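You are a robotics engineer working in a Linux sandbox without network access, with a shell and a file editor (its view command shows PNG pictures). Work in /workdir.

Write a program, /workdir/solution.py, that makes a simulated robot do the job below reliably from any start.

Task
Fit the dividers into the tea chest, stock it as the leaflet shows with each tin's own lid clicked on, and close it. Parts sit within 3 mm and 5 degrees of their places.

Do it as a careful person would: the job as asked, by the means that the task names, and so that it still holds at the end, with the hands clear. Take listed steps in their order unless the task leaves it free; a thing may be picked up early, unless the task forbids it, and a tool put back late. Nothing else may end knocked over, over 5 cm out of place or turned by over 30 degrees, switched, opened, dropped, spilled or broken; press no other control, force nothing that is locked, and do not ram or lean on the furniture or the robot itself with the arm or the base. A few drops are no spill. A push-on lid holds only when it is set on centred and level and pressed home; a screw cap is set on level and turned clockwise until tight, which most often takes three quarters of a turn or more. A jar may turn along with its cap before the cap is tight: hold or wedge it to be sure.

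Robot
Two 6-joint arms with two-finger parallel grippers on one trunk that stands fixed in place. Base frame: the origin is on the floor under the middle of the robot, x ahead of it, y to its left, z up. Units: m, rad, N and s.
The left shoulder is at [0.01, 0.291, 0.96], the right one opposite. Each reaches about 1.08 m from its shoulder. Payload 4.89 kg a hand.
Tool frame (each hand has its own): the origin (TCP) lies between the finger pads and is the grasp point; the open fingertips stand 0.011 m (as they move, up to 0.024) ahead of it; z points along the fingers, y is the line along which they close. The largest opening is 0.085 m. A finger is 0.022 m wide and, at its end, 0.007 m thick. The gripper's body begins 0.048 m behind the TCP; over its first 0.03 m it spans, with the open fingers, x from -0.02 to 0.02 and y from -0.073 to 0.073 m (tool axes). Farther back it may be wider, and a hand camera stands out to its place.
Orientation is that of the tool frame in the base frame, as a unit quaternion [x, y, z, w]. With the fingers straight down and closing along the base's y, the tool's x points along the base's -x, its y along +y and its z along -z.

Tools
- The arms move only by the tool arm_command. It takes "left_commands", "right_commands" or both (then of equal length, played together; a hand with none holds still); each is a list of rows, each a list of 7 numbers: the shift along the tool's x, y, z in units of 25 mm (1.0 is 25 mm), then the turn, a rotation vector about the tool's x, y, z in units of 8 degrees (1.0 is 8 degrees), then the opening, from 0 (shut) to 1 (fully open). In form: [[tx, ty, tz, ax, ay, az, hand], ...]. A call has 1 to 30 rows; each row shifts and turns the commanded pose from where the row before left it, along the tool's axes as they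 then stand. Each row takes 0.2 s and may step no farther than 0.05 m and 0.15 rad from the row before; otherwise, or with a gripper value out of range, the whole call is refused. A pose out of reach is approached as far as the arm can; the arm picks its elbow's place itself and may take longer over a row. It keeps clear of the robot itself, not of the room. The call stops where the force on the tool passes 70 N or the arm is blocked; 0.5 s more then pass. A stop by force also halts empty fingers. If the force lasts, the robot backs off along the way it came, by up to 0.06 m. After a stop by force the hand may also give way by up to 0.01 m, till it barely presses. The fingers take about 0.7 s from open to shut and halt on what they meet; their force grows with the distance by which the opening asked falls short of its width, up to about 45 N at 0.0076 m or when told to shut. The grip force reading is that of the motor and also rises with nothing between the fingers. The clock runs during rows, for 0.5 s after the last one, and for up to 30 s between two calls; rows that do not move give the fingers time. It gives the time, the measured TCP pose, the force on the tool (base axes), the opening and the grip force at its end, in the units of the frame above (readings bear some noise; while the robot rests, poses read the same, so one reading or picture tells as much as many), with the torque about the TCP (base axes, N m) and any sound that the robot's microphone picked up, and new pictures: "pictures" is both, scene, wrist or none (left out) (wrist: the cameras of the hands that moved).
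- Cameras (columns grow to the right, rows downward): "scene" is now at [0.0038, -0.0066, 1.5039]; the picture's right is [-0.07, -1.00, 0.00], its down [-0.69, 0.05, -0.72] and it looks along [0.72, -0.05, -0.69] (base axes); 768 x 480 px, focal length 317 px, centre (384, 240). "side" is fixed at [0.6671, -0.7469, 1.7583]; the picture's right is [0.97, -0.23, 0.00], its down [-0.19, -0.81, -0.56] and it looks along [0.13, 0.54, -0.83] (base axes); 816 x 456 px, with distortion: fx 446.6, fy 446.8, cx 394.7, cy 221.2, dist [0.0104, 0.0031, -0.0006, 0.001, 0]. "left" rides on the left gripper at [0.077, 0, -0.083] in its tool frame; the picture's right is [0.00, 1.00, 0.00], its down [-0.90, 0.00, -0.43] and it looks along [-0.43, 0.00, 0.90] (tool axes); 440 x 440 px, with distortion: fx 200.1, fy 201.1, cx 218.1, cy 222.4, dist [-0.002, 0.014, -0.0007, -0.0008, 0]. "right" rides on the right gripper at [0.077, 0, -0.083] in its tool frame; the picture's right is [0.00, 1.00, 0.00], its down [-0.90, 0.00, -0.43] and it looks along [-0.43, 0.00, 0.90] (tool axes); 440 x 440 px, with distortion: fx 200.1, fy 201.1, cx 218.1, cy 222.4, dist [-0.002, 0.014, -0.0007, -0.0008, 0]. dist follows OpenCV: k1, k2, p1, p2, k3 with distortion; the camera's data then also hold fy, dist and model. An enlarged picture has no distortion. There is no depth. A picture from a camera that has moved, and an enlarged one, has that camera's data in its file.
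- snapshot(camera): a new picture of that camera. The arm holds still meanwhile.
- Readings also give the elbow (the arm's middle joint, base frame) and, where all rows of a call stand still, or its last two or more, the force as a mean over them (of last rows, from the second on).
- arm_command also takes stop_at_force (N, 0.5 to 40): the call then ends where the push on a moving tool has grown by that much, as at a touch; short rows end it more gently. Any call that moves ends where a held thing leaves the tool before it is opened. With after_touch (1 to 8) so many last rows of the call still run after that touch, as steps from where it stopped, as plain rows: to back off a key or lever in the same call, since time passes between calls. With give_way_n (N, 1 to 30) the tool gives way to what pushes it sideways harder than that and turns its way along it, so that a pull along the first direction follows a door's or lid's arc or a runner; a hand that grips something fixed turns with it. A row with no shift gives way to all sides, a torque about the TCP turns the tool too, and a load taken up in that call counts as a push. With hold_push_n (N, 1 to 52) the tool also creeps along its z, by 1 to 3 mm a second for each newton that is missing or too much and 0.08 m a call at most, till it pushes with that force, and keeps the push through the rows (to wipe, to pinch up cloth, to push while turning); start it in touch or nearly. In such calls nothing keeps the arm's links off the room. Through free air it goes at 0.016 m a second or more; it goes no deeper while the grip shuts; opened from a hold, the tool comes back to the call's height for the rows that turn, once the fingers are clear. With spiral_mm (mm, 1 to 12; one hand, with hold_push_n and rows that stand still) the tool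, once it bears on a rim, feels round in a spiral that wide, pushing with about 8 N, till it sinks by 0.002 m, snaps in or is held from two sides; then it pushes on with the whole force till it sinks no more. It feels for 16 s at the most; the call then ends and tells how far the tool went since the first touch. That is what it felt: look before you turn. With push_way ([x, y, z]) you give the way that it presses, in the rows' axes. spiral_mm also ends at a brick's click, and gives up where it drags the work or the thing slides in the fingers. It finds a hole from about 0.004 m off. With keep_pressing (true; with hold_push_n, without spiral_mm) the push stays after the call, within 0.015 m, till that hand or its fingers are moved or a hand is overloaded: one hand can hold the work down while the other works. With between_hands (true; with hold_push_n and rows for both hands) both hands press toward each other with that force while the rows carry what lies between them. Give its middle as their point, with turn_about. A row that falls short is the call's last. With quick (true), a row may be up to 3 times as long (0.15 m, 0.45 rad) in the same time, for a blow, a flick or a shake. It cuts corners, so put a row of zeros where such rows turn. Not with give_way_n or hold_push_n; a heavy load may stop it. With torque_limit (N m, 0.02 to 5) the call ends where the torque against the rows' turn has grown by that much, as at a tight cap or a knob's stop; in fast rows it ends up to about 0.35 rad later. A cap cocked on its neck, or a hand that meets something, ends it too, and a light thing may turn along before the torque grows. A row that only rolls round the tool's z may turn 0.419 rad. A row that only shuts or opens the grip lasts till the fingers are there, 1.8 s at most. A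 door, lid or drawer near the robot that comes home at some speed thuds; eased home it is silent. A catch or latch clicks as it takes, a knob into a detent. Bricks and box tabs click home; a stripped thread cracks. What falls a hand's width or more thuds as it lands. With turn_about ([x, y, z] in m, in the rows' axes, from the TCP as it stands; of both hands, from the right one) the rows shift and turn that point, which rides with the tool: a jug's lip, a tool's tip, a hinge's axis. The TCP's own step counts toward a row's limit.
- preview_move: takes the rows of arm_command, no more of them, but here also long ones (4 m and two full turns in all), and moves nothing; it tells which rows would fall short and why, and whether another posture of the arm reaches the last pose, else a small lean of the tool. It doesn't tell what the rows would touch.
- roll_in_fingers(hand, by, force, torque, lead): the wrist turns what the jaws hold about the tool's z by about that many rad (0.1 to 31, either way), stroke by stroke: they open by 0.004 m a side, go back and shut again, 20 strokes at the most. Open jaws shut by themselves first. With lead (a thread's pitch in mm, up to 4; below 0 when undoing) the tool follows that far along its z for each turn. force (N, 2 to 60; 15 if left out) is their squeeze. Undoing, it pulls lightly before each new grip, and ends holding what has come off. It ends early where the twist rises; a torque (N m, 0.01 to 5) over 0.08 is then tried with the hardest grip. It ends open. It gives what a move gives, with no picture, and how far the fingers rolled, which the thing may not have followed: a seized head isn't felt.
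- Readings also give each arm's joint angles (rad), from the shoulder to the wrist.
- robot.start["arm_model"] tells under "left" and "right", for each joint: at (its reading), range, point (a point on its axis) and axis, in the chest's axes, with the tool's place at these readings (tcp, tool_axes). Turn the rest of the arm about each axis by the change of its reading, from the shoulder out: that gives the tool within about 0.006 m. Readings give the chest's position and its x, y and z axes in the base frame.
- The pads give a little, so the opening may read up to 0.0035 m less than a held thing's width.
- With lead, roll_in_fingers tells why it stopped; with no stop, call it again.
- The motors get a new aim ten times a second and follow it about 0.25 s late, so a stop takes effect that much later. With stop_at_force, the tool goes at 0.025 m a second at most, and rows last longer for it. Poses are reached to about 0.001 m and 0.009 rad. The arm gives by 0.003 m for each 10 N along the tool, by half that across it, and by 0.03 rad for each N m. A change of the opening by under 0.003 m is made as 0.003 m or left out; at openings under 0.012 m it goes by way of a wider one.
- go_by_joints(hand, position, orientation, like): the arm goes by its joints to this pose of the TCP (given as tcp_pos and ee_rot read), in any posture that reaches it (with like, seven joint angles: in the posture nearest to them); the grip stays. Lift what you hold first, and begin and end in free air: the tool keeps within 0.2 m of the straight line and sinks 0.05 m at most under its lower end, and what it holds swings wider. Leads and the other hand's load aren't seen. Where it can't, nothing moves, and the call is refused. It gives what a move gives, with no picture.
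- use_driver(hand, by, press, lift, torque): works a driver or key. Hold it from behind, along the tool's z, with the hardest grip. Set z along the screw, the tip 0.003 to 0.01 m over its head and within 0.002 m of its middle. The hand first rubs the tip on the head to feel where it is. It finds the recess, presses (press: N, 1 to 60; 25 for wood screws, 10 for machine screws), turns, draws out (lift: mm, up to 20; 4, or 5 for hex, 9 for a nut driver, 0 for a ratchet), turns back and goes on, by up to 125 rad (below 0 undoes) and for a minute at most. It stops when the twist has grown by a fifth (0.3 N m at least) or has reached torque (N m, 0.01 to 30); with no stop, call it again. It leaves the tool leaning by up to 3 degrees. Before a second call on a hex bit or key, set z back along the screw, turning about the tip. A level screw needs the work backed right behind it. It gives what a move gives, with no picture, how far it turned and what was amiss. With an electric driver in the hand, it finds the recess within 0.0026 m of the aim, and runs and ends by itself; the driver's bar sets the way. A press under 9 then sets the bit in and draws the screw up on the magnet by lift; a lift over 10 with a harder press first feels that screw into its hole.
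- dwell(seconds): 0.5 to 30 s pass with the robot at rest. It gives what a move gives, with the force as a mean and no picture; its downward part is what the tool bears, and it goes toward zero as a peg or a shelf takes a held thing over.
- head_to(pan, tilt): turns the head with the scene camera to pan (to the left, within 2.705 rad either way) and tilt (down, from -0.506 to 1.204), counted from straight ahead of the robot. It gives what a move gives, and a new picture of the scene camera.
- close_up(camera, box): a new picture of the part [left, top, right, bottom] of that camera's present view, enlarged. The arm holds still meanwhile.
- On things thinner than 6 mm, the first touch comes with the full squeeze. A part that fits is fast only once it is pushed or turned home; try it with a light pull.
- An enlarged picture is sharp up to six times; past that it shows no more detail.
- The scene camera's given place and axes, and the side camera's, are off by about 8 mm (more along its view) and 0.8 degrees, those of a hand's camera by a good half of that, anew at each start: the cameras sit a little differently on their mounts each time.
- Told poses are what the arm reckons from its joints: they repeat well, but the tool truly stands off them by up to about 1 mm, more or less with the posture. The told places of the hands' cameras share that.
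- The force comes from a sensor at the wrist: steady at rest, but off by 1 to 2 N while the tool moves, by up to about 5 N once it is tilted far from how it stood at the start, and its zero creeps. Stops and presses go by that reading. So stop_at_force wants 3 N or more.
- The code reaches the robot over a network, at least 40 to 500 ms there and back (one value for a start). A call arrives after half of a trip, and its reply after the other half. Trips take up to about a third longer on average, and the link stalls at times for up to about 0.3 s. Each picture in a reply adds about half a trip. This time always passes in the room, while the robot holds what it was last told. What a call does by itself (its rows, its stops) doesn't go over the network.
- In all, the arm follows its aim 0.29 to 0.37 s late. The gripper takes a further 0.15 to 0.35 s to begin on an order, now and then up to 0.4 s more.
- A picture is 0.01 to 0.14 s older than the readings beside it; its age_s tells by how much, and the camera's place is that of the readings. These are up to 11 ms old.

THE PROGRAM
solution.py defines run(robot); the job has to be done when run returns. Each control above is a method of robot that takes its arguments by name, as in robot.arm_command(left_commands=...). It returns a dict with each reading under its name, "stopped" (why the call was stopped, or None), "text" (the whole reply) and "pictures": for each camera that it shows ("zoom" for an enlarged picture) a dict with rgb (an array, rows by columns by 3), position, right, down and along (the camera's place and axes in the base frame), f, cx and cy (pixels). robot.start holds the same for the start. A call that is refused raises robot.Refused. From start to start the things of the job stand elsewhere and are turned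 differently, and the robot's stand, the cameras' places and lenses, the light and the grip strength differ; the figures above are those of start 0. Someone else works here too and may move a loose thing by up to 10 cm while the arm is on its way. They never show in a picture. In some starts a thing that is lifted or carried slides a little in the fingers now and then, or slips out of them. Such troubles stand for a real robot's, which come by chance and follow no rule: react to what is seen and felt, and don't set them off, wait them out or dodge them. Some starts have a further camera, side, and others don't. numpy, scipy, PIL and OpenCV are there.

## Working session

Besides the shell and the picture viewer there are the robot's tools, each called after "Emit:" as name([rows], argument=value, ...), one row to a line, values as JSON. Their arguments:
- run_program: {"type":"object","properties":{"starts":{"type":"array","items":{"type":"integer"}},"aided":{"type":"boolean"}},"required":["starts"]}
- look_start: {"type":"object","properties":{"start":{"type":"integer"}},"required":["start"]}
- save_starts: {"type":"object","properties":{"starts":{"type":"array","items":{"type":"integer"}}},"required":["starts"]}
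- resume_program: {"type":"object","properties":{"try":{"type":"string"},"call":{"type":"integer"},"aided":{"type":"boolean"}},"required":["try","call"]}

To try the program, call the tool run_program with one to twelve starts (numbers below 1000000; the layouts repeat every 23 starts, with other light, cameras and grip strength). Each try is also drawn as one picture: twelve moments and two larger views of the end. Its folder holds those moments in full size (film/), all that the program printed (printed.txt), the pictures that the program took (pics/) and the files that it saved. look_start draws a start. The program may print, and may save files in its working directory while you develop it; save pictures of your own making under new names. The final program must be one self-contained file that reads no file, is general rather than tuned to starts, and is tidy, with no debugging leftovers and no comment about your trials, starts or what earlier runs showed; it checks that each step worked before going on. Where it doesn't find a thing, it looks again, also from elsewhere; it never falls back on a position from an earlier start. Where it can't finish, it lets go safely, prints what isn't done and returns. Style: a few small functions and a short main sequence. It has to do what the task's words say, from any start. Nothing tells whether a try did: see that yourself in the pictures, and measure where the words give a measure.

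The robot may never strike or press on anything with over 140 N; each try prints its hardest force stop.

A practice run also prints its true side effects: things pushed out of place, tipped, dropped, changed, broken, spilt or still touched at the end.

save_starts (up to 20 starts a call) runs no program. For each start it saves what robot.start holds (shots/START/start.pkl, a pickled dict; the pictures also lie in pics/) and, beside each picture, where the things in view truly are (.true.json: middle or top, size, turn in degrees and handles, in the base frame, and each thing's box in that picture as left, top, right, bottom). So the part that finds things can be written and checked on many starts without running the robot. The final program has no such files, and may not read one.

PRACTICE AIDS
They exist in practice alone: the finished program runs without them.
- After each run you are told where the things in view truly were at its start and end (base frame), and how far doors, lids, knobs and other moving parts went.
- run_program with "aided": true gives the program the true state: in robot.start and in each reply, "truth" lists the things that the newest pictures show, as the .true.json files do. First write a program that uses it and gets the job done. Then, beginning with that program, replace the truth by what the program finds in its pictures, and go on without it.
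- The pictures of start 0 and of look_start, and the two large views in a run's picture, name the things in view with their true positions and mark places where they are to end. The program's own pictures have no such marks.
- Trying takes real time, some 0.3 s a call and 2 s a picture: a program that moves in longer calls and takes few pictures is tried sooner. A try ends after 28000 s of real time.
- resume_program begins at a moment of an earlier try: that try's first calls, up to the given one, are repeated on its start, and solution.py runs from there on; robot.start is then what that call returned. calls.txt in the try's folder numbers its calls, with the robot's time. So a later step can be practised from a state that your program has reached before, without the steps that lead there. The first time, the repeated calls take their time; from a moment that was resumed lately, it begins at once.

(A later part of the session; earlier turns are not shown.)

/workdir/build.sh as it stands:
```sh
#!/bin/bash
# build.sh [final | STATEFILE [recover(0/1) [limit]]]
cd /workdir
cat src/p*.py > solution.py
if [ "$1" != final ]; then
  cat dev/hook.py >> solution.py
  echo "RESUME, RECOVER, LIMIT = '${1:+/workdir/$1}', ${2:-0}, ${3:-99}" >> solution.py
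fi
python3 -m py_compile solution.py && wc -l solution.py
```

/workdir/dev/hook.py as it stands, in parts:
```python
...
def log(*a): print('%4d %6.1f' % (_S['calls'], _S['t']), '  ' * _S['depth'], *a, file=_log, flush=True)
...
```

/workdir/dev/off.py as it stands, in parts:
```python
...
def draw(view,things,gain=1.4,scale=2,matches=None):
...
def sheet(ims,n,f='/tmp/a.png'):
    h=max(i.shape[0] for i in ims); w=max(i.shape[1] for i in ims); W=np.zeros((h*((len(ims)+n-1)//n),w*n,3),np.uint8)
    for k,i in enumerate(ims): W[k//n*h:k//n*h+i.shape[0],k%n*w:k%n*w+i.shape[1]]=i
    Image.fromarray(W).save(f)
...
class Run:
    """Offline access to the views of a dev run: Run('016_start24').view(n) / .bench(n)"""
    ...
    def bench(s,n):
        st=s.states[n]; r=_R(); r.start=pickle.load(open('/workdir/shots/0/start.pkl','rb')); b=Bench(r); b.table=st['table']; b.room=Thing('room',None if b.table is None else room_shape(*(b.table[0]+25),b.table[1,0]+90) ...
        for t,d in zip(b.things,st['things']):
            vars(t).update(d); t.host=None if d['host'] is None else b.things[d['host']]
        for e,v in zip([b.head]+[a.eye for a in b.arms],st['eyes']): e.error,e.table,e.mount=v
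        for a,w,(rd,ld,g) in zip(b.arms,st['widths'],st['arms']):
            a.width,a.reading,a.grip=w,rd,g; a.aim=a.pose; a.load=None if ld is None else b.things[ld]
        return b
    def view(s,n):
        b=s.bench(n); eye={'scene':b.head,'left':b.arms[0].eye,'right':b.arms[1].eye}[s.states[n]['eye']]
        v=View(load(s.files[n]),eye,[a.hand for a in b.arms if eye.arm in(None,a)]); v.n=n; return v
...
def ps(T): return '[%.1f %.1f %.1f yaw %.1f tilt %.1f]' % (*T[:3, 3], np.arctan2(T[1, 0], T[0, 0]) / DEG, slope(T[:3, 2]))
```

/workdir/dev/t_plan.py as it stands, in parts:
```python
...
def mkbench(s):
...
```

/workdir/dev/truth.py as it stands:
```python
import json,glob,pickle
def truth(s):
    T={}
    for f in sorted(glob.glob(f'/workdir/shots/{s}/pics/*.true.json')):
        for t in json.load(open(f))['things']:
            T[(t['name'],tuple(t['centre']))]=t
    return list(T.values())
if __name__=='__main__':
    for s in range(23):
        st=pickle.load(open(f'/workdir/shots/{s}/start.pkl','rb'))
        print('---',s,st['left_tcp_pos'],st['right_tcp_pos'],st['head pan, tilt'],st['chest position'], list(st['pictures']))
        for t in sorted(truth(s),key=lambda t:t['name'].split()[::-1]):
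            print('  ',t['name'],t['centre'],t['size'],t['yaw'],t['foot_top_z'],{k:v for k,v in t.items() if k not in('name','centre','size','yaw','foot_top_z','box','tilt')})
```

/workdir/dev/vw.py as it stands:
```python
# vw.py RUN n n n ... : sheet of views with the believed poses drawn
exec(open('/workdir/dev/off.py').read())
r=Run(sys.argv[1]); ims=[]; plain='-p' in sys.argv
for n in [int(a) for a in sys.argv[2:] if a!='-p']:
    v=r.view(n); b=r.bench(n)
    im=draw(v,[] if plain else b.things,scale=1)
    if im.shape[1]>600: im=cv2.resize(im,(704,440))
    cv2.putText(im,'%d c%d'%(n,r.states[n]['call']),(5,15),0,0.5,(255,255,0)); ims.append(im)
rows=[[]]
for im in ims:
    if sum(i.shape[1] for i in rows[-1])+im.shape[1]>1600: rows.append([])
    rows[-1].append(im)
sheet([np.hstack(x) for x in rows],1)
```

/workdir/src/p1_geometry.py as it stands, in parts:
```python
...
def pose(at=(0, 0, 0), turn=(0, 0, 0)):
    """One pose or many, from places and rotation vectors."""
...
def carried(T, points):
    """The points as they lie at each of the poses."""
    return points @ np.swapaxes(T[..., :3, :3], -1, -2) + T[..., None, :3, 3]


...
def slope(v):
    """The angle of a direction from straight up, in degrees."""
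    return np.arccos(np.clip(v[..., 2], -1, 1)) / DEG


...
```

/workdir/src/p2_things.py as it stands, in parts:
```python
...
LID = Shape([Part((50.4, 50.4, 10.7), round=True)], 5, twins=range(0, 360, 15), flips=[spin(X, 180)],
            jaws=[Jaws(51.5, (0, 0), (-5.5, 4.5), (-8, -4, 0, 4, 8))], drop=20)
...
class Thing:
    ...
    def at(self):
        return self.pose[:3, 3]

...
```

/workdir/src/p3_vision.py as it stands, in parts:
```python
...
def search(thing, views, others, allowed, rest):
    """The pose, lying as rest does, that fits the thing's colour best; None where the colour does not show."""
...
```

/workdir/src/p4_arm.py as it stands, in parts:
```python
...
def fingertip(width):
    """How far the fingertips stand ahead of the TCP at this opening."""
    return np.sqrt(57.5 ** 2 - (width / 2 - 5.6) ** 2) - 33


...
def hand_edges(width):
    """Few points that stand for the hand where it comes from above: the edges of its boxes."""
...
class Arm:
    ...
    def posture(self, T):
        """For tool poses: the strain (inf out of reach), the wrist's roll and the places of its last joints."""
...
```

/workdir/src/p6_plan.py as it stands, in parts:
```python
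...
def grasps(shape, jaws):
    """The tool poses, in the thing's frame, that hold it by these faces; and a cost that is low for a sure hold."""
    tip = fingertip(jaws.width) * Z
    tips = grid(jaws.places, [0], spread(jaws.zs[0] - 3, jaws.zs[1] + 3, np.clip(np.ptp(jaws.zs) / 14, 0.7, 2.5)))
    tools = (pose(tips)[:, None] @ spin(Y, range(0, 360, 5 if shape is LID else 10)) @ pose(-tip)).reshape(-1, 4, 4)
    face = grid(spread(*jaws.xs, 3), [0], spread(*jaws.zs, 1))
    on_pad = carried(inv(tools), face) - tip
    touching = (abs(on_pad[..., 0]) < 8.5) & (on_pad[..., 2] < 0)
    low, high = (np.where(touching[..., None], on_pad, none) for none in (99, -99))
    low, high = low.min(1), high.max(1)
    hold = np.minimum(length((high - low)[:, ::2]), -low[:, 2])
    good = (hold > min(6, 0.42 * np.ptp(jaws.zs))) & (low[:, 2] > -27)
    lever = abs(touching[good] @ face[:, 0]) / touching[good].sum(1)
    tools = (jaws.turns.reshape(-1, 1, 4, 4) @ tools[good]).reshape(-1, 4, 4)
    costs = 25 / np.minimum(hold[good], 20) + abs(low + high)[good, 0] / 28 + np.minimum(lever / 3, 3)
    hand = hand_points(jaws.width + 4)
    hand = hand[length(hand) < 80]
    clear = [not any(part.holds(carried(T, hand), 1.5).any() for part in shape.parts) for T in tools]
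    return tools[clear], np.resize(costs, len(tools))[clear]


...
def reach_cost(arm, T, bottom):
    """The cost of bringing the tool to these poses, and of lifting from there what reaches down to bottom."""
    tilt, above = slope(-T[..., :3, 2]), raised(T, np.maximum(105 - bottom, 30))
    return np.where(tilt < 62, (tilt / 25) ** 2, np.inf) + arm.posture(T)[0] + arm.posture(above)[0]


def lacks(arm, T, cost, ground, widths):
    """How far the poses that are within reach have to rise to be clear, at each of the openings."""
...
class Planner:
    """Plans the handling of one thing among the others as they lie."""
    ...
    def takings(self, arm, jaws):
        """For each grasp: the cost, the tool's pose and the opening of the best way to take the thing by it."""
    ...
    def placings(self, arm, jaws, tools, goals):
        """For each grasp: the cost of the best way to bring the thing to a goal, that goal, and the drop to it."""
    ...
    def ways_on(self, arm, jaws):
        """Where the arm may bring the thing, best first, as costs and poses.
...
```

```bash
cd /workdir && cat > /tmp/t.py <<'E'
exec(open('/workdir/dev/t_plan.py').read())
for s,name in((19,'red tin lid'),):
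    b,order=mkbench(s)
    for t in order:
        if t.name==name: break
        t.pose=b.chest.pose@t.seat
    P=Planner(b,t); a=b.arms[1]
    tools,own=grasps(LID,LID.jaws[0]); tilt=slope(-tools[:,:3,2]).round()
    T=t.pose@LID.twins@tools[:,None]; c=reach_cost(a,T,0); print(np.isfinite(c).sum(),c.min())
    l=lacks(a,T,c,P.tight,(51.5,55.5)); 
    for k in (40,45,50,55):
        ll=np.where(tilt[:,None]==k,l,np.inf); i=np.unravel_index(ll.argmin(),ll.shape); pts=np.concatenate([hand_edges(w) for w in(51.5,55.5)]); w=carried(T[i],pts); j=(P.tight.at(w)-w[:,2]).argmax()
        print(k,ll.min(),c[i],pts[j],w[j],'tip',(tools[i[0]]@pose(fingertip(51.5)*Z))[:3,3],a.posture(T[i])[1])
    for k in range(40,56,5):
        tp=(tools[tilt==k]@pose(fingertip(51.5)*Z))[:,:3,3]; print(k,[(x,tp[abs(tp[:,0]-x)<.1,2].max(initial=-9).round(1)) for x in(0,4,8)])
    c,T,o=P.takings(a,LID.jaws[0]); print(np.isfinite(c).sum())
    ok=np.isfinite(c)
    for e,g in P.ways_on(a,LID.jaws[0]): print(e,ps(g[0]),P.placings(a,LID.jaws[0],tools[ok],g)[::2] if ok.any() else 0)
E
python3 /tmp/t.py | sed 's/np.float64//g'
```

```text
692 3.991866222956448
40 4.3141419674215 5.392365794182689 [11.   25.75 20.85] [1084.36 -163.08   -3.11] tip [ 0.    0.   -1.54] 0.006013039069974614
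45 0.15208763653029034 5.588002554743805 [11.   25.75 20.85] [1092.98 -162.33    1.05] tip [8.   0.   3.33] 0.005606962753698521
50 0.8004019177870176 7.626485366927749 [-11.    25.75  20.85] [1110.53 -208.56    0.4 ] tip [-8.    0.    3.33] 2.706866360336485
55 20.579133380157455 7.941169848300058 [-11.    25.75  20.85] [1111.15 -208.12    0.51] tip [-8.    0.    4.02] 2.741684678716011
40 [(0, (-1.5)), (4, (1.9)), (8, (2.6))]
45 [(0, (-1.5)), (4, (1.9)), (8, (3.3))]
50 [(0, (-2.2)), (4, (2.6)), (8, (3.3))]
55 [(0, (-2.9)), (4, (2.6)), (8, (4.0))]
0
0 [755.1 70.3 62.5 yaw 18.0 tilt 0.0] 0
7.217070300329952 [670.0 160.0 5.3 yaw 0.0 tilt 0.0] 0
63.21707030032995 [670.0 160.0 5.3 yaw -70.0 tilt 0.0] 0
```

```bash
cd /workdir && sed -i 's/abs(on_pad\[..., 0\]) < 8.5/abs(on_pad[..., 0]) < 9.5/' src/p6_plan.py && python3 dev/t_plan.py 14 19 | grep -E "start|lid|tin"; ./build.sh
```

```text
start 14
  red tea tin            right cost 11.5 open 16 tilt  0/ 0 tip x0 z1.2 drop 0.0 [760.0 -120.0 27.9 yaw 0.0 tilt 0.0] 1.5s 
  red tea tin            left  cost 2.9 open 16 tilt  0/ 0 tip x-7 z13.6 drop 3.4  2.3s 
  blue tea tin           right cost 13.3 open 16 tilt 10/10 tip x4 z1.2 drop 0.0 [760.0 -120.0 27.9 yaw 0.0 tilt 0.0] 1.1s 
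  blue tea tin           left  cost 3.8 open 16 tilt 10/10 tip x-7 z16.1 drop 2.8  2.4s 
  yellow tea tin         left  cost 6.3 open 16 tilt 30/30 tip x7 z18.6 drop 4.3  1.8s 
  green tea tin          left  cost 6.3 open 16 tilt 30/30 tip x4 z18.6 drop 4.0  0.8s 
  red tin lid            left  cost 14.6 open 16 tilt 30/30 tip x-4 z1.2 drop 9.5  4.6s 
  green tin lid          right cost 14.8 open 10 tilt 40/40 tip x8 z3.3 drop 4.5  0.9s 
  tea chest lid          left  cost 2.5 open 16 tilt 10/10 tip x0 z4.6 drop 0.0  0.4s 
start 19
  red tea tin            left  cost 2.8 open 16 tilt  0/ 0 tip x7 z13.6 drop 3.4  2.2s 
  blue tea tin           left  cost 6.8 open 16 tilt 20/20 tip x-4 z16.1 drop 4.7  2.0s 
  yellow tea tin         right cost 3.2 open 16 tilt 10/10 tip x0 z16.1 drop 2.8  2.0s 
  green tea tin          right cost 7.1 open 16 tilt 20/20 tip x0 z18.6 drop 6.2  1.7s 
  red tin lid            right cost 16.9 open 16 tilt 45/45 tip x8 z4.7 drop 10.4  1.0s 
  green tin lid          left  cost 5.7 open 16 tilt  5/ 5 tip x4 z-2.2 drop 8.0  6.3s 
  tea chest lid          left  cost 3.7 open 16 tilt 20/20 tip x0 z3.7 drop 0.0  0.1s 
1739 solution.py
```

Emit:
run_program(starts=[26,32,34,46,37,42], aided=true)

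```text
start 26: the program ran to its end; ended at 1396 s after 573 calls; force stops 0; side effects: none; picture: runs/017_start26/film.png
truly, at the start (base frame, m): tea chest middle [0.741, 0.222, 0.777], turned 82.0 degrees; long divider middle [0.775, 0.537, 0.768], turned -90.0 degrees; short divider middle [0.673, 0.538, 0.768], turned -90.0 degrees; short divider middle [0.707, 0.537, 0.768], turned -90.0 degrees; short divider middle [0.741, 0.537, 0.768], turned -90.0 degrees; red tea tin middle [0.678, -0.019, 0.768], turned 33.0 degrees; green tea tin middle [0.9, -0.154, 0.768], turned -1.0 degrees; blue tea tin middle [0.659, -0.3, 0.768], turned 145.0 degrees; yellow tea tin middle [0.797, -0.213, 0.768], turned 102.0 degrees; teal tea bag carton middle [0.85, 0.027, 0.77], turned 169.0 degrees; white tea bag carton middle [0.609, -0.119, 0.77], turned 100.0 degrees; purple tea bag carton middle [0.819, -0.339, 0.77], turned 55.0 degrees; orange tea bag carton middle [0.767, -0.087, 0.77], turned 82.0 degrees; tea chest lid middle [0.983, 0.546, 0.757], turned 17.0 degrees; red tin lid middle [0.992, -0.265, 0.745], turned 76.0 degrees; green tin lid middle [0.891, 0.241, 0.745], turned 17.0 degrees
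truly, at the end (base frame, m): tea chest middle [0.742, 0.222, 0.777], turned 83.0 degrees; long divider middle [0.742, 0.222, 0.77], turned -97.0 degrees; short divider middle [0.741, 0.222, 0.77], turned -7.0 degrees; short divider middle [0.75, 0.28, 0.77], turned -7.0 degrees; short divider middle [0.734, 0.165, 0.77], turned -7.0 degrees; red tea tin middle [0.711, 0.198, 0.776], turned 48.0 degrees; green tea tin middle [0.727, 0.312, 0.776], turned 166.0 degrees; blue tea tin middle [0.703, 0.141, 0.776], turned -174.0 degrees; yellow tea tin middle [0.718, 0.253, 0.776], turned 140.0 degrees; teal tea bag carton middle [0.774, 0.247, 0.778], turned 172.0 degrees; white tea bag carton middle [0.759, 0.132, 0.778], turned 87.0 degrees; purple tea bag carton middle [0.782, 0.305, 0.778], turned 84.0 degrees; orange tea bag carton middle [0.767, 0.19, 0.778], turned 84.0 degrees; tea chest lid middle [0.742, 0.223, 0.826], turned 83.0 degrees; red tin lid middle [0.711, 0.198, 0.802], turned 95.0 degrees; green tin lid middle [0.727, 0.312, 0.802], turned -36.0 degrees

start 32: the program ran to its end; ended at 122 s after 40 calls; force stops 0; side effects: none; picture: runs/017_start32/film.png
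truly, at the start (base frame, m): tea chest middle [0.887, 0.079, 0.777], turned -91.0 degrees; long divider middle [0.785, 0.365, 0.768], turned -89.0 degrees; short divider middle [0.683, 0.363, 0.768], turned -89.0 degrees; short divider middle [0.717, 0.363, 0.768], turned -89.0 degrees; short divider middle [0.751, 0.364, 0.768], turned -89.0 degrees; red tea tin middle [0.842, -0.158, 0.768], turned 105.0 degrees; green tea tin middle [0.735, 0.074, 0.768], turned 132.0 degrees; blue tea tin middle [0.972, -0.398, 0.768], turned 56.0 degrees; yellow tea tin middle [0.767, -0.387, 0.768], turned -90.0 degrees; teal tea bag carton middle [0.676, -0.056, 0.77], turned 162.0 degrees; white tea bag carton middle [1.032, -0.129, 0.77], turned 156.0 degrees; purple tea bag carton middle [0.731, -0.245, 0.77], turned -88.0 degrees; orange tea bag carton middle [0.718, -0.474, 0.77], turned 132.0 degrees; tea chest lid middle [1.008, 0.424, 0.757], turned -176.0 degrees; red tin lid middle [0.937, -0.285, 0.745], turned 165.0 degrees; green tin lid middle [1.034, -0.237, 0.745], turned 45.0 degrees
truly, at the end (base frame, m): tea chest middle [0.887, 0.079, 0.777], turned -91.0 degrees; long divider middle [0.785, 0.365, 0.768], turned -89.0 degrees; short divider middle [0.683, 0.363, 0.768], turned -89.0 degrees; short divider middle [0.717, 0.363, 0.768], turned -89.0 degrees; short divider middle [0.751, 0.364, 0.768], turned -89.0 degrees; red tea tin middle [0.842, -0.158, 0.768], turned 105.0 degrees; green tea tin middle [0.735, 0.074, 0.768], turned 132.0 degrees; blue tea tin middle [0.972, -0.398, 0.768], turned 56.0 degrees; yellow tea tin middle [0.767, -0.387, 0.768], turned -90.0 degrees; teal tea bag carton middle [0.676, -0.056, 0.77], turned 162.0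 degrees; white tea bag carton middle [1.032, -0.129, 0.77], turned 156.0 degrees; purple tea bag carton middle [0.731, -0.245, 0.77], turned -88.0 degrees; orange tea bag carton middle [0.718, -0.474, 0.77], turned 132.0 degrees; tea chest lid middle [1.008, 0.424, 0.757], turned -176.0 degrees; red tin lid middle [0.937, -0.285, 0.745], turned 165.0 degrees; green tin lid middle [1.034, -0.237, 0.745], turned 45.0 degrees
Stopped: no way for the right arm. Not in place: tea chest lid, long divider, short divider 1, short divider 2, short divider 3, white tea bag carton, orange tea bag carton, teal tea bag carton, purple tea bag carton, red tea tin, yellow tea tin, green tea tin, blue tea tin, red tin lid, yellow tin lid, green tin lid, blue tin lid.

start 34: the program ran to its end; ended at 1441 s after 587 calls; force stops 0; side effects: none; picture: runs/017_start34/film.png
truly, at the start (base frame, m): tea chest middle [0.744, 0.072, 0.777], turned -152.0 degrees; long divider middle [0.732, 0.32, 0.768], turned -76.0 degrees; short divider middle [0.633, 0.296, 0.768], turned -76.0 degrees; short divider middle [0.666, 0.304, 0.768], turned -76.0 degrees; short divider middle [0.699, 0.312, 0.768], turned -76.0 degrees; red tea tin middle [0.856, -0.134, 0.768], turned 100.0 degrees; green tea tin middle [0.954, -0.423, 0.768], turned 1.0 degrees; blue tea tin middle [0.74, -0.141, 0.768], turned -91.0 degrees; yellow tea tin middle [0.794, -0.333, 0.768], turned -12.0 degrees; teal tea bag carton middle [0.643, -0.121, 0.77], turned 60.0 degrees; white tea bag carton middle [0.7, -0.277, 0.77], turned -21.0 degrees; purple tea bag carton middle [0.673, -0.36, 0.77], turned -37.0 degrees; orange tea bag carton middle [0.669, -0.453, 0.77], turned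 20.0 degrees; tea chest lid middle [0.851, 0.395, 0.757], turned -89.0 degrees; red tin lid middle [0.823, -0.248, 0.745], turned 105.0 degrees; green tin lid middle [0.936, 0.064, 0.745], turned 80.0 degrees
truly, at the end (base frame, m): tea chest middle [0.745, 0.072, 0.777], turned -152.0 degrees; long divider middle [0.745, 0.072, 0.77], turned -152.0 degrees; short divider middle [0.694, 0.044, 0.77], turned -62.0 degrees; short divider middle [0.744, 0.072, 0.77], turned -62.0 degrees; short divider middle [0.796, 0.099, 0.77], turned -62.0 degrees; red tea tin middle [0.784, 0.059, 0.776], turned 66.0 degrees; green tea tin middle [0.683, 0.008, 0.776], turned -98.0 degrees; blue tea tin middle [0.835, 0.087, 0.776], turned -97.0 degrees; yellow tea tin middle [0.732, 0.033, 0.776], turned -73.0 degrees; teal tea bag carton middle [0.706, 0.084, 0.778], turned -61.0 degrees; white tea bag carton middle [0.806, 0.138, 0.778], turned 29.0 degrees; purple tea bag carton middle [0.654, 0.056, 0.778], turned -61.0 degrees; orange tea bag carton middle [0.757, 0.111, 0.778], turned -62.0 degrees; tea chest lid middle [0.745, 0.071, 0.826], turned -152.0 degrees; red tin lid middle [0.784, 0.059, 0.802], turned 61.0 degrees; green tin lid middle [0.683, 0.008, 0.802], turned 172.0 degrees

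start 46: the program ran to its end; ended at 1414 s after 563 calls; force stops 0; side effects: none; picture: runs/017_start46/film.png
truly, at the start (base frame, m): tea chest middle [0.788, 0.068, 0.777], turned -10.0 degrees; long divider middle [0.78, 0.322, 0.768], turned -101.0 degrees; short divider middle [0.68, 0.342, 0.768], turned -101.0 degrees; short divider middle [0.714, 0.335, 0.768], turned -101.0 degrees; short divider middle [0.747, 0.329, 0.768], turned -101.0 degrees; red tea tin middle [0.986, 0.108, 0.768], turned 157.0 degrees; green tea tin middle [0.806, -0.309, 0.768], turned -64.0 degrees; blue tea tin middle [0.953, -0.533, 0.768], turned -168.0 degrees; yellow tea tin middle [0.707, -0.375, 0.768], turned -111.0 degrees; teal tea bag carton middle [0.795, -0.094, 0.77], turned 114.0 degrees; white tea bag carton middle [0.705, -0.206, 0.77], turned -81.0 degrees; purple tea bag carton middle [1.021, -0.331, 0.77], turned -22.0 degrees; orange tea bag carton middle [0.799, -0.529, 0.77], turned -147.0 degrees; tea chest lid middle [1.067, 0.326, 0.757], turned 134.0 degrees; red tin lid middle [1.104, -0.459, 0.745], turned -172.0 degrees; green tin lid middle [0.914, -0.094, 0.745], turned 131.0 degrees
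truly, at the end (base frame, m): tea chest middle [0.789, 0.068, 0.777], turned -10.0 degrees; long divider middle [0.789, 0.068, 0.77], turned 170.0 degrees; short divider middle [0.846, 0.058, 0.77], turned -100.0 degrees; short divider middle [0.789, 0.068, 0.77], turned -100.0 degrees; short divider middle [0.732, 0.078, 0.77], turned -100.0 degrees; red tea tin middle [0.766, 0.101, 0.776], turned -75.0 degrees; green tea tin middle [0.879, 0.08, 0.776], turned -30.0 degrees; blue tea tin middle [0.71, 0.11, 0.776], turned -33.0 degrees; yellow tea tin middle [0.823, 0.091, 0.776], turned -60.0 degrees; teal tea bag carton middle [0.813, 0.035, 0.778], turned 169.0 degrees; white tea bag carton middle [0.7, 0.055, 0.778], turned -99.0 degrees; purple tea bag carton middle [0.869, 0.025, 0.778], turned -10.0 degrees; orange tea bag carton middle [0.755, 0.044, 0.778], turned -101.0 degrees; tea chest lid middle [0.789, 0.069, 0.826], turned 170.0 degrees; red tin lid middle [0.766, 0.101, 0.802], turned -123.0 degrees; green tin lid middle [0.879, 0.08, 0.802], turned 139.0 degrees

start 37: the program ran to its end; ended at 1397 s after 571 calls; force stops 0; side effects: none; picture: runs/017_start37/film.png
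truly, at the start (base frame, m): tea chest middle [0.858, 0.15, 0.777], turned -86.0 degrees; long divider middle [0.79, 0.409, 0.768], turned -125.0 degrees; short divider middle [0.706, 0.467, 0.768], turned -125.0 degrees; short divider middle [0.734, 0.448, 0.768], turned -125.0 degrees; short divider middle [0.762, 0.428, 0.768], turned -125.0 degrees; red tea tin middle [0.898, -0.23, 0.768], turned 170.0 degrees; green tea tin middle [1.027, 0.14, 0.768], turned -108.0 degrees; blue tea tin middle [0.966, -0.331, 0.768], turned 81.0 degrees; yellow tea tin middle [0.665, -0.372, 0.768], turned -171.0 degrees; teal tea bag carton middle [0.686, -0.039, 0.77], turned 142.0 degrees; white tea bag carton middle [0.728, 0.072, 0.77], turned 79.0 degrees; purple tea bag carton middle [0.709, -0.22, 0.77], turned 7.0 degrees; orange tea bag carton middle [0.953, -0.132, 0.77], turned 56.0 degrees; tea chest lid middle [0.965, 0.501, 0.757], turned -88.0 degrees; red tin lid middle [0.785, -0.301, 0.745], turned -99.0 degrees; green tin lid middle [1.043, -0.041, 0.745], turned 123.0 degrees
truly, at the end (base frame, m): tea chest middle [0.862, 0.149, 0.777], turned -86.0 degrees; long divider middle [0.862, 0.149, 0.77], turned -86.0 degrees; short divider middle [0.858, 0.207, 0.77], turned -176.0 degrees; short divider middle [0.862, 0.149, 0.77], turned -176.0 degrees; short divider middle [0.866, 0.091, 0.77], turned -177.0 degrees; red tea tin middle [0.888, 0.18, 0.776], turned -167.0 degrees; green tea tin middle [0.898, 0.066, 0.776], turned -137.0 degrees; blue tea tin middle [0.885, 0.237, 0.776], turned 126.0 degrees; yellow tea tin middle [0.891, 0.122, 0.776], turned -151.0 degrees; teal tea bag carton middle [0.833, 0.118, 0.778], turned -177.0 degrees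; white tea bag carton middle [0.827, 0.234, 0.778], turned 91.0 degrees; purple tea bag carton middle [0.839, 0.061, 0.778], turned 1.0 degrees; orange tea bag carton middle [0.832, 0.177, 0.778], turned 92.0 degrees; tea chest lid middle [0.862, 0.148, 0.826], turned -86.0 degrees; red tin lid middle [0.888, 0.18, 0.802], turned -61.0 degrees; green tin lid middle [0.898, 0.066, 0.802], turned 146.0 degrees

start 42: the program ran to its end; ended at 1936 s after 823 calls; force stops 0; side effects: none; picture: runs/017_start42/film.png
truly, at the start (base frame, m): tea chest middle [0.846, 0.07, 0.777], turned 18.0 degrees; long divider middle [0.739, 0.366, 0.768], turned -101.0 degrees; short divider middle [0.639, 0.385, 0.768], turned -101.0 degrees; short divider middle [0.672, 0.379, 0.768], turned -101.0 degrees; short divider middle [0.706, 0.372, 0.768], turned -101.0 degrees; red tea tin middle [0.647, 0.209, 0.768], turned 164.0 degrees; green tea tin middle [0.785, -0.312, 0.768], turned -157.0 degrees; blue tea tin middle [0.639, -0.273, 0.768], turned 79.0 degrees; yellow tea tin middle [0.852, -0.101, 0.768], turned -161.0 degrees; teal tea bag carton middle [0.642, -0.014, 0.77], turned 6.0 degrees; white tea bag carton middle [0.77, -0.11, 0.77], turned 54.0 degrees; purple tea bag carton middle [0.852, -0.224, 0.77], turned -147.0 degrees; orange tea bag carton middle [0.742, -0.425, 0.77], turned -76.0 degrees; tea chest lid middle [1.023, 0.466, 0.757], turned -40.0 degrees; red tin lid middle [1.095, -0.188, 0.745], turned -70.0 degrees; green tin lid middle [0.681, -0.134, 0.745], turned -1.0 degrees
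truly, at the end (base frame, m): tea chest middle [0.847, 0.071, 0.777], turned 18.0 degrees; long divider middle [0.847, 0.07, 0.77], turned -162.0 degrees; short divider middle [0.793, 0.053, 0.77], turned -72.0 degrees; short divider middle [0.903, 0.088, 0.77], turned -72.0 degrees; short divider middle [0.847, 0.07, 0.77], turned -72.0 degrees; red tea tin middle [0.812, 0.088, 0.776], turned 127.0 degrees; green tea tin middle [0.921, 0.124, 0.776], turned -96.0 degrees; blue tea tin middle [0.757, 0.07, 0.776], turned 52.0 degrees; yellow tea tin middle [0.866, 0.106, 0.776], turned 164.0 degrees; teal tea bag carton middle [0.884, 0.053, 0.778], turned -72.0 degrees; white tea bag carton middle [0.774, 0.015, 0.778], turned 18.0 degrees; purple tea bag carton middle [0.939, 0.071, 0.778], turned -162.0 degrees; orange tea bag carton middle [0.829, 0.034, 0.778], turned -162.0 degrees; tea chest lid middle [0.848, 0.071, 0.826], turned 18.0 degrees; red tin lid middle [0.812, 0.088, 0.802], turned -142.0 degrees; green tin lid middle [0.921, 0.124, 0.802], turned 77.0 degrees
```

```bash
cd /workdir; dev/lg 017_start32 0 50 | tail -22; for s in 26 34 46 37 42; do echo == $s; grep -E "TROUBLE|PUSH|solve_mounts|END|make_room|hand_over|final False" runs/017_start$s/log.txt | sed -E 's/^ *([0-9]+) +[0-9.]+ +/\1 /; s/ +/ /g' | cut -c1-140; done
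```

```text
4 survey 
5 survey -> ['white carton']
32 solve_mounts -> [886.7 80.0 37.0 y-90.9] worst 0.6 n 13
32 mark_votes -> [1.37, 0.0]
32 survey 
33 survey -> ['white carton']
33 seek white carton()
37 seek TROUBLE no way for the right arm
37 free_hands 
40 END cpu 35 pics 19
== 26
32 solve_mounts -> [740.9 222.6 37.0 yaw -97.1 tilt 0.0] worst 0.9 n 13
99 onward -> tool [760.6 429.4 43.2 yaw -0.0 tilt 0.3] drop 0.0 final False
101 onward -> tool [761.1 429.5 44.0 yaw -0.0 tilt 1.2] drop 0.0 final False
429 remedy -> orange tea bag carton off [-0.8 2.3 0. ] proud 0.5 turn 1.3 PUSH TRUE [-1.2 3.3 -0. ] t0
484 best -> right cost 12.0 tilt 0 open 65 final False
489 best -> right cost 11.8 tilt 0 open 65 final False
492 onward -> tool [679.9 -80.0 54.9 yaw -30.0 tilt 0.0] drop 0.0 final False
494 onward -> tool [678.6 -80.3 55.8 yaw -30.0 tilt 0.5] drop 0.0 final False
524 remedy -> blue tin lid off [ 0.5 -2.4 -0.3] proud 0.2 turn 1.5 PUSH 
530 remedy -> blue tin lid off [ 0.1 -2.3 -0.7] proud -0.1 turn 1.4 PUSH 
573 END cpu 229 pics 242
== 34
32 solve_mounts -> [743.2 72.2 37.0 yaw 28.0 tilt 0.0] worst 0.9 n 13
136 onward -> tool [894.7 163.3 43.2 yaw -120.0 tilt 0.0] drop 0.0 final False
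138 onward -> tool [895.2 163.3 43.1 yaw -120.0 tilt 0.1] drop 0.0 final False
463 set_down TROUBLE the chest does not stay put
463 onward -> tool [703.1 -133.1 70.9 yaw 120.0 tilt 1.3] drop 0.0 final False
465 onward -> tool [703.4 -133.2 71.4 yaw 120.0 tilt 1.5] drop 0.0 final False
587 END cpu 268 pics 261
== 46
32 solve_mounts -> [788.3 69.0 37.0 yaw -10.1 tilt 0.0] worst 0.7 n 13
294 remedy -> blue tin lid off [ 2. -1.1 -0.5] proud 0.3 turn 2.3 PUSH 
563 END cpu 259 pics 266
== 37
32 solve_mounts -> [858.5 149.3 37.0 yaw 93.0 tilt 0.0] worst 1.0 n 13
178 best -> right cost 13.8 tilt 10 open 62 final False
181 best -> right cost 13.8 tilt 10 open 62 final False
184 onward -> tool [730.6 -130.0 50.3 yaw 0.0 tilt 10.0] drop 0.0 final False
186 onward -> tool [730.3 -128.2 50.0 yaw 0.0 tilt 10.5] drop 0.0 final False
318 best TROUBLE no way to take the green tin lid
318 take TROUBLE no way to take the green tin lid
318 make_room green tin lid
324 onward -> tool [783.6 -86.3 69.6 yaw -30.0 tilt 30.0] drop 0.0 final False
326 onward -> tool [783.5 -84.7 69.8 yaw -30.0 tilt 30.4] drop 0.0 final False
571 END cpu 292 pics 246
== 42
32 solve_mounts -> [846.0 70.8 37.0 yaw 18.3 tilt 0.0] worst 0.9 n 13
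80 remedy -> long divider off [-1.4 0. 31.7] proud 65.7 turn 16.9 PUSH TRUE [ 5.4 0.3 32. ] t17
93 remedy -> long divider off [-1. 0.1 31.5] proud 65.4 turn 16.8 PUSH TRUE [ 4.4 0.6 32. ] t17
106 remedy -> long divider off [-1.2 0.6 31.5] proud 65.3 turn 16.8 PUSH TRUE [ 4.4 0.6 32. ] t17
121 remedy -> long divider off [-1.1 0.6 31.3] proud 65.3 turn 16.9 PUSH TRUE [ 4.4 0.6 32. ] t17
136 remedy -> long divider off [-0.9 1.4 31.9] proud 65.6 turn 16.8 PUSH TRUE [ 4.7 1.6 32. ] t17
445 best TROUBLE no way to take the red tin lid
445 take TROUBLE no way to take the red tin lid
445 make_room red tin lid
445 make_room TROUBLE the red tin lid is out of reach
461 best TROUBLE no way to take the red tin lid
461 take TROUBLE no way to take the red tin lid
461 make_room red tin lid
461 make_room TROUBLE the red tin lid is out of reach
472 best TROUBLE no way to take the red tin lid
472 take TROUBLE no way to take the red tin lid
472 make_room red tin lid
472 make_room TROUBLE the red tin lid is out of reach
483 best TROUBLE no way to take the red tin lid
483 take TROUBLE no way to take the red tin lid
483 make_room red tin lid
483 make_room TROUBLE the red tin lid is out of reach
494 best TROUBLE no way to take the red tin lid
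494 take TROUBLE no way to take the red tin lid
494 make_room red tin lid
494 make_room TROUBLE the red tin lid is out of reach
505 best TROUBLE no way to take the red tin lid
505 take TROUBLE no way to take the red tin lid
505 make_room red tin lid
505 make_room TROUBLE the red tin lid is out of reach
516 best TROUBLE no way to take the red tin lid
516 take TROUBLE no way to take the red tin lid
516 make_room red tin lid
516 make_room TROUBLE the red tin lid is out of reach
527 best TROUBLE no way to take the red tin lid
527 take TROUBLE no way to take the red tin lid
527 make_room red tin lid
527 make_room TROUBLE the red tin lid is out of reach
538 best TROUBLE no way to take the red tin lid
538 take TROUBLE no way to take the red tin lid
538 make_room red tin lid
538 make_room TROUBLE the red tin lid is out of reach
554 best TROUBLE no way to take the red tin lid
554 take TROUBLE no way to take the red tin lid
554 make_room red tin lid
554 make_room TROUBLE the red tin lid is out of reach
606 remedy -> red tin lid off [ 1.1 -2.4 -1.3] proud -0.3 turn 2.4 PUSH TRUE [ 1.1 -2.9 -0.5] t0
682 remedy -> orange tea bag carton off [-1.1 -1.9 0.1] proud 0.2 turn 0.4 PUSH TRUE [-0.4 -2.4 -0. ] t0
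718 remedy -> teal tea bag carton off [ 0.4 2.2 -0.5] proud -0.3 turn 0.7 PUSH TRUE [ 0.8 1.2 -0. ] t0
751 remedy -> white tea bag carton off [ 0.1 -2.4 -0.1] proud 0.5 turn 1.0 PUSH TRUE [ 0.4 -3.4 -0. ] t0
823 END cpu 422 pics 371
```

```bash
cd /workdir && dev/lg 017_start42 60 82 'rack' | cut -c1-150; cat > dev/offs.py <<'E'
import re,sys,glob,numpy as np
np.set_printoptions(precision=2,suppress=True,linewidth=200)
D={}
for f in sorted(glob.glob('/workdir/runs/%s*/log.txt'%sys.argv[1])):
    for l in open(f):
        m=re.search(r'remedy -> (.*) off \[(.*?)\] proud (\S+) turn (\S+) (\w+) (?:TRUE \[(.*?)\])?',l)
        if m and float(m[3])<10:
            k=m[1].split()[-1]; k='divider' if 'divider' in m[1] else 'cover' if 'chest' in m[1] else k
            D.setdefault(k,[]).append([*map(float,m[2].split()),float(m[3]),float(m[4]),*(map(float,m[6].split()) if m[6] else [np.nan]*3)])
for k,v in D.items():
    v=np.array(v); e=v[:,:3]-v[:,5:]
    print(k,len(v),'mean',v[:,:5].mean(0),'sd',v[:,:5].std(0),'max miss %.1f proud %.1f turn %.1f'%(np.hypot(v[:,0],v[:,1]).max(),v[:,3].max(),v[:,4].max()),'| err mean',np.nanmean(e,0),'sd',np.nanstd(e,0))
E
python3 dev/offs.py 017
```

```text
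60 see [27, 29] long divider [847.8 72.3 28.5 y21.1 t2.8] moved 3.1 4.0 fill 0.31 edges 0.35 TRUE [851. 72. 62.] y-161.0 t17
60 find_again long divider cpu 55 pics 31
60 free_hands 
63 survey 
64 survey -> ['long divider']
64 seek long divider(array([846.3, 70. , 30. ]),)
70 see [31, 32, 33] long divider [851.1 71.8 62.7 y18.7 t16.7] moved 3.2 2.6 fill 0.85 edges 0.83 TRUE [851. 72. 62.] y-161.0 t17
70 see [31, 32, 33] long divider [851.1 71.8 62.7 y18.7 t16.8] moved 3.2 2.6 fill 0.85 edges 0.83 TRUE [851. 72. 62.] y-161.0 t17
70 see [31, 32, 33] long divider [854.4 76.0 53.6 y18.7 t28.9] moved 10.0 2.8 fill 0.46 edges 0.40 TRUE [851. 72. 62.] y-161.0 t17
70 see [31, 32, 33] long divider [848.3 79.5 63.7 y18.7 t27.3] moved 8.0 4.8 fill 0.32 edges 0.45 TRUE [851. 72. 62.] y-161.0 t17
70 see [31, 32, 33] long divider [848.7 72.2 30.1 y17.1 t1.0] moved 3.1 1.5 fill 0.23 edges 0.34 TRUE [851. 72. 62.] y-161.0 t17
70 see [31, 32, 33] long divider [845.4 67.4 40.5 y16.8 t2.9] moved 10.9 3.2 fill 0.52 edges 0.42 TRUE [851. 72. 62.] y-161.0 t17
70 mark_votes -> [-0.18, -0.93]
70 seek -> [851.1 71.8 62.7 y18.7 t16.7]TRUE [851. 72. 62.] y-161.0 t17
72 see [34] tea chest [846.6 70.3 37.0 y18.3] moved 0.3 0.0 fill 0.90 edges 0.65 TRUE [846. 70. 37.] y18.0
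74 see [35, 36] tea chest [846.5 70.3 37.0 y18.3] moved 0.2 0.1 fill 0.88 edges 0.60 TRUE [846. 70. 37.] y18.0
74 see [35, 36] tea chest [846.5 70.3 37.0 y18.3] moved 5.2 0.6 fill 0.84 edges 0.58 TRUE [846. 70. 37.] y18.0
74 see [35, 36] tea chest [846.5 70.3 37.0 y18.3] moved 5.2 0.6 fill 0.84 edges 0.58 TRUE [846. 70. 37.] y18.0
74 see [35, 36] tea chest [846.5 70.3 37.0 y-161.7] moved 5.4 0.5 fill 0.84 edges 0.58 TRUE [846. 70. 37.] y18.0
74 see [35, 36] tea chest [846.5 70.3 37.0 y-161.7] moved 5.4 0.5 fill 0.84 edges 0.58 TRUE [846. 70. 37.] y18.0
77 see [38] tea chest [846.2 70.0 37.0 y18.3] moved 0.5 0.0 fill 0.94 edges 0.70 TRUE [846. 70. 37.] y18.0
79 see [39, 40] tea chest [846.2 70.1 37.0 y18.3] moved 0.4 0.0 fill 0.90 edges 0.62 TRUE [846. 70. 37.] y18.0
79 see [39, 40] tea chest [846.2 70.1 37.0 y-161.7] moved 5.4 0.1 fill 0.86 edges 0.61 TRUE [846. 70. 37.] y18.0
79 see [39, 40] tea chest [846.2 70.1 37.0 y-161.7] moved 5.4 0.1 fill 0.86 edges 0.60 TRUE [846. 70. 37.] y18.0
79 see [39, 40] tea chest [846.2 70.1 37.0 y-161.7] moved 5.4 0.3 fill 0.86 edges 0.60 TRUE [846. 70. 37.] y18.0
79 see [39, 40] tea chest [846.2 70.1 37.0 y-161.7] moved 5.4 0.3 fill 0.86 edges 0.60 TRUE [846. 70. 37.] y18.0
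80 see [37, 41] long divider [851.1 71.8 62.5 y18.7 t16.9] moved 0.3 0.2 fill 0.86 edges 0.88 TRUE [851. 72. 62.] y-161.0 t17
80 remedy -> long divider off [-1.4 0. 31.7] proud 65.7 turn 16.9 PUSH TRUE [ 5.4 0.3 32. ] t17
80 press long divider at [99. 0. 22.] force 20 drag [ 0. 0. -0.]
divider 20 mean [-0.03 -0.15 -0.18 -0.03  0.88] sd [0.51 0.73 0.54 0.6  0.64] max miss 1.7 proud 1.5 turn 2.6 | err mean [-0.18 -0.34 -0.18] sd [0.57 0.98 0.54]
tin 20 mean [-0.08 -0.22  0.31  0.38  1.15] sd [1.08 0.84 0.23 0.22 1.18] max miss 3.9 proud 0.7 turn 4.6 | err mean [ 0.08 -0.15  0.31] sd [0.52 0.79 0.23]
lid 64 mean [ 0.24 -0.47 -0.47  0.02  2.02] sd [0.66 0.89 0.59 0.64 1.33] max miss 2.6 proud 1.5 turn 5.9 | err mean [ 0.16 -0.07 -0.29] sd [0.61 0.81 0.34]
carton 44 mean [0.18 0.23 0.15 0.53 1.4 ] sd [0.73 0.87 0.33 0.37 1.01] max miss 2.4 proud 1.4 turn 5.0 | err mean [0.   0.26 0.15] sd [0.38 0.78 0.33]
cover 5 mean [ 0.06  0.56 -0.9  -0.26  0.46] sd [0.42 0.91 0.2  0.68 0.38] max miss 2.0 proud 0.9 turn 1.1 | err mean [-0.58  0.24  0.1 ] sd [0.57 1.04 0.2 ]
```

```bash
cd /workdir && dev/lg 017_start42 33 60 'rack' | cut -c1-150 | head -32; python3 dev/vw.py 017_start42 19 20 21 22 23 24
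```

```text
33 survey -> []
34 fit long divider cpu 36 pics 18
34 survey 
35 survey -> []
35 take long divider[737.9 366.1 28.0 y-100.6]
35 best -> left cost 1.5 t0 open 20 F
38 see [18] long divider [738.3 362.6 28.0 y-100.9] moved 2.9 0.0 fill 0.97 edges 0.80 TRUE [739. 366. 28.] y-101.0
38 best -> left cost 1.4 t0 open 20 F
40 feel -> short 0.3 err [ 0.2 -0.1 0.2] 0.25
41 take -> opening 3.9 force 24.7 grip [-0.1 0.0 22.1 y180.0 t180.0]
41 set_down long divider
41 onward -> tool [845.9 70.7 52.1 y18.3] drop 0.0 F
43 see [19] tea chest [846.2 70.3 37.0 y18.2] moved 0.5 0.1 fill 0.97 edges 0.70 TRUE [846. 70. 37.] y18.0
45 see [20, 21] tea chest [846.2 70.4 37.0 y18.3] moved 0.4 0.0 fill 0.91 edges 0.67 TRUE [846. 70. 37.] y18.0
45 see [20, 21] tea chest [846.2 70.4 37.0 y18.3] moved 5.9 0.0 fill 0.91 edges 0.67 TRUE [846. 70. 37.] y18.0
45 see [20, 21] tea chest [846.2 70.4 37.0 y18.3] moved 5.9 0.0 fill 0.91 edges 0.67 TRUE [846. 70. 37.] y18.0
45 see [20, 21] tea chest [846.2 70.4 37.0 y18.3] moved 5.9 0.1 fill 0.91 edges 0.67 TRUE [846. 70. 37.] y18.0
45 see [20, 21] tea chest [846.2 70.4 37.0 y18.3] moved 5.9 0.1 fill 0.91 edges 0.67 TRUE [846. 70. 37.] y18.0
46 see [22] long divider [846.9 71.7 111.9 y18.5 t0.3] moved 0.2 0.0 fill 0.84 edges 0.92 TRUE [850. 72. 112.] y-161.0
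46 grip change [-0. 0.2 0. ] turn 0.0 slid 0.3
46 onward -> tool [846.2 70.0 52.1 y18.2] drop 0.0 F
48 feel -> short 2.0 err [0.5 1.2 1.5] 0.37
49 see [23] long divider [846.9 71.1 87.5 y18.5 t0.2] moved 0.3 0.0 fill 0.71 edges 0.86 TRUE [850. 72. 87.] y-162.0 t4
49 grip change [ 0. -0.3 0. ] turn -0.0 slid 0.3
50 STOP r12 touch [-0.6, 1.4, 2.3] [0.0, 0.1, 0.3]
50 feel -> short 35.0 err [ 1.2 0.5 35. ] 0.46
54 see [24] tea chest [846.4 70.6 37.0 y18.4] moved 0.3 0.1 fill 0.81 edges 0.64 TRUE [846. 70. 37.] y18.0
56 see [25, 26] tea chest [846.3 70.6 37.0 y18.4] moved 0.3 0.1 fill 0.83 edges 0.65 TRUE [846. 70. 37.] y18.0
56 see [25, 26] tea chest [846.3 70.6 37.0 y-161.6] moved 7.8 1.4 fill 0.83 edges 0.65 TRUE [846. 70. 37.] y18.0
56 see [25, 26] tea chest [846.3 70.6 37.0 y-161.6] moved 7.8 1.4 fill 0.83 edges 0.65 TRUE [846. 70. 37.] y18.0
56 see [25, 26] tea chest [846.4 70.6 37.0 y-161.6] moved 7.8 1.1 fill 0.83 edges 0.65 TRUE [846. 70. 37.] y18.0
56 see [25, 26] tea chest [846.4 70.6 37.0 y-161.6] moved 7.8 1.1 fill 0.83 edges 0.65 TRUE [846. 70. 37.] y18.0
```

View /tmp/a.png

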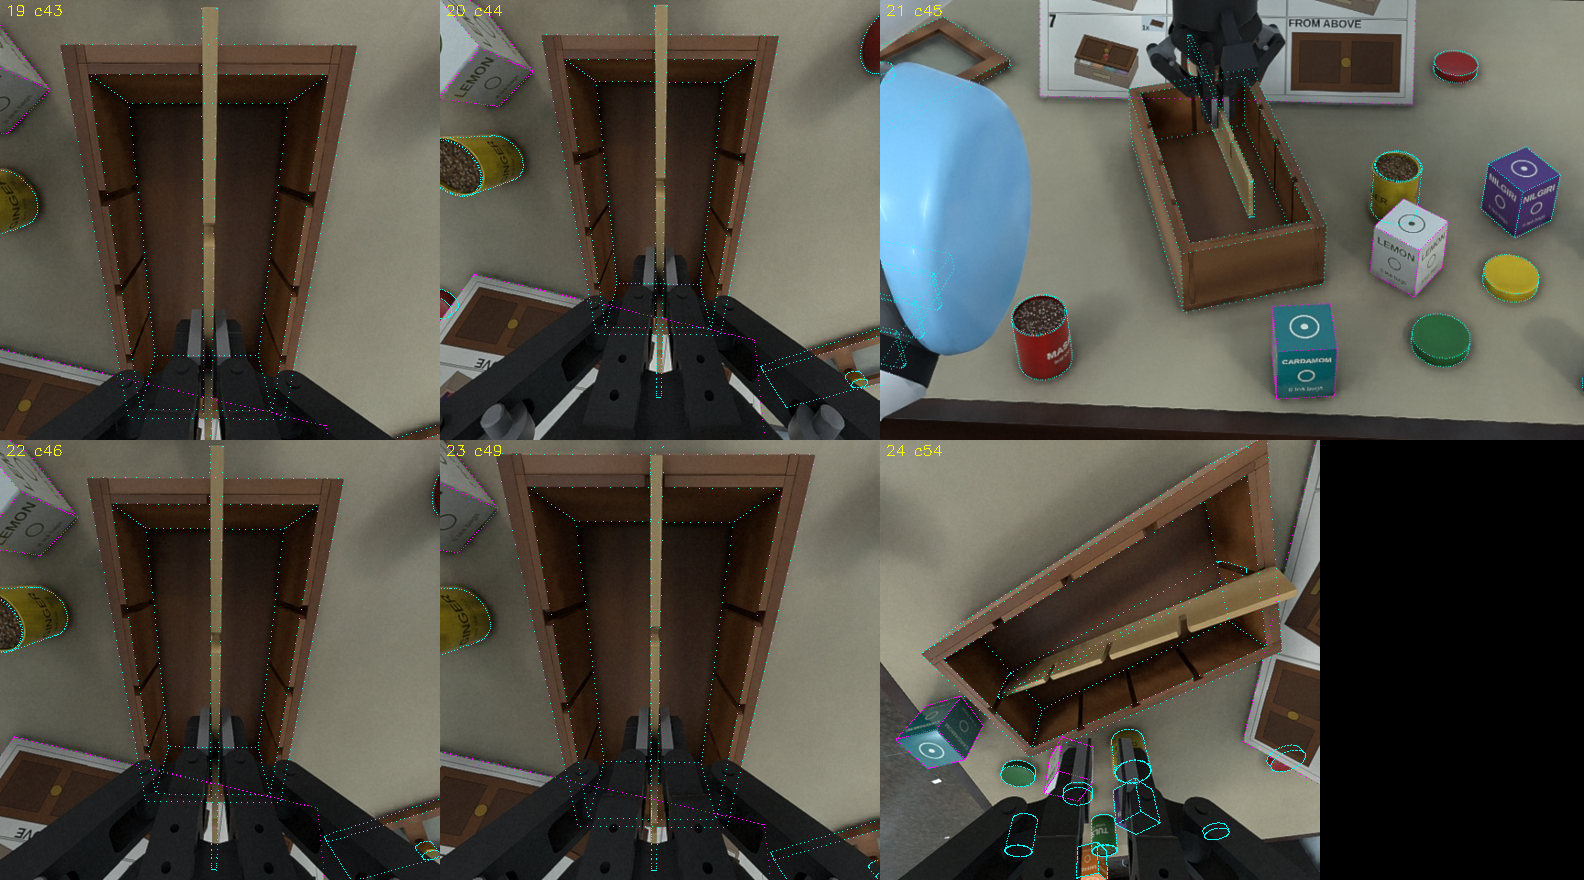

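```bash
cd /workdir && sed -n 44,52p runs/017_start42/calls.txt | cut -c1-330; python3 dev/vw.py 017_start42 18 18 && python3 - <<'E'
exec(open('/workdir/dev/off.py').read())
r=Run('017_start42'); v=r.view(18); b=r.bench(18)
sheet([draw(v,[],scale=2),draw(v,b.dividers,scale=2)],2)
E
```

```text
44 122.4 s close_up
45 122.5 s close_up
46 125.3 s close_up
47 126.7 s arm_command
48 129.6 s arm_command
49 129.7 s close_up
50 132.9 s arm_command
51 134.8 s arm_command
52 136.0 s arm_command
```

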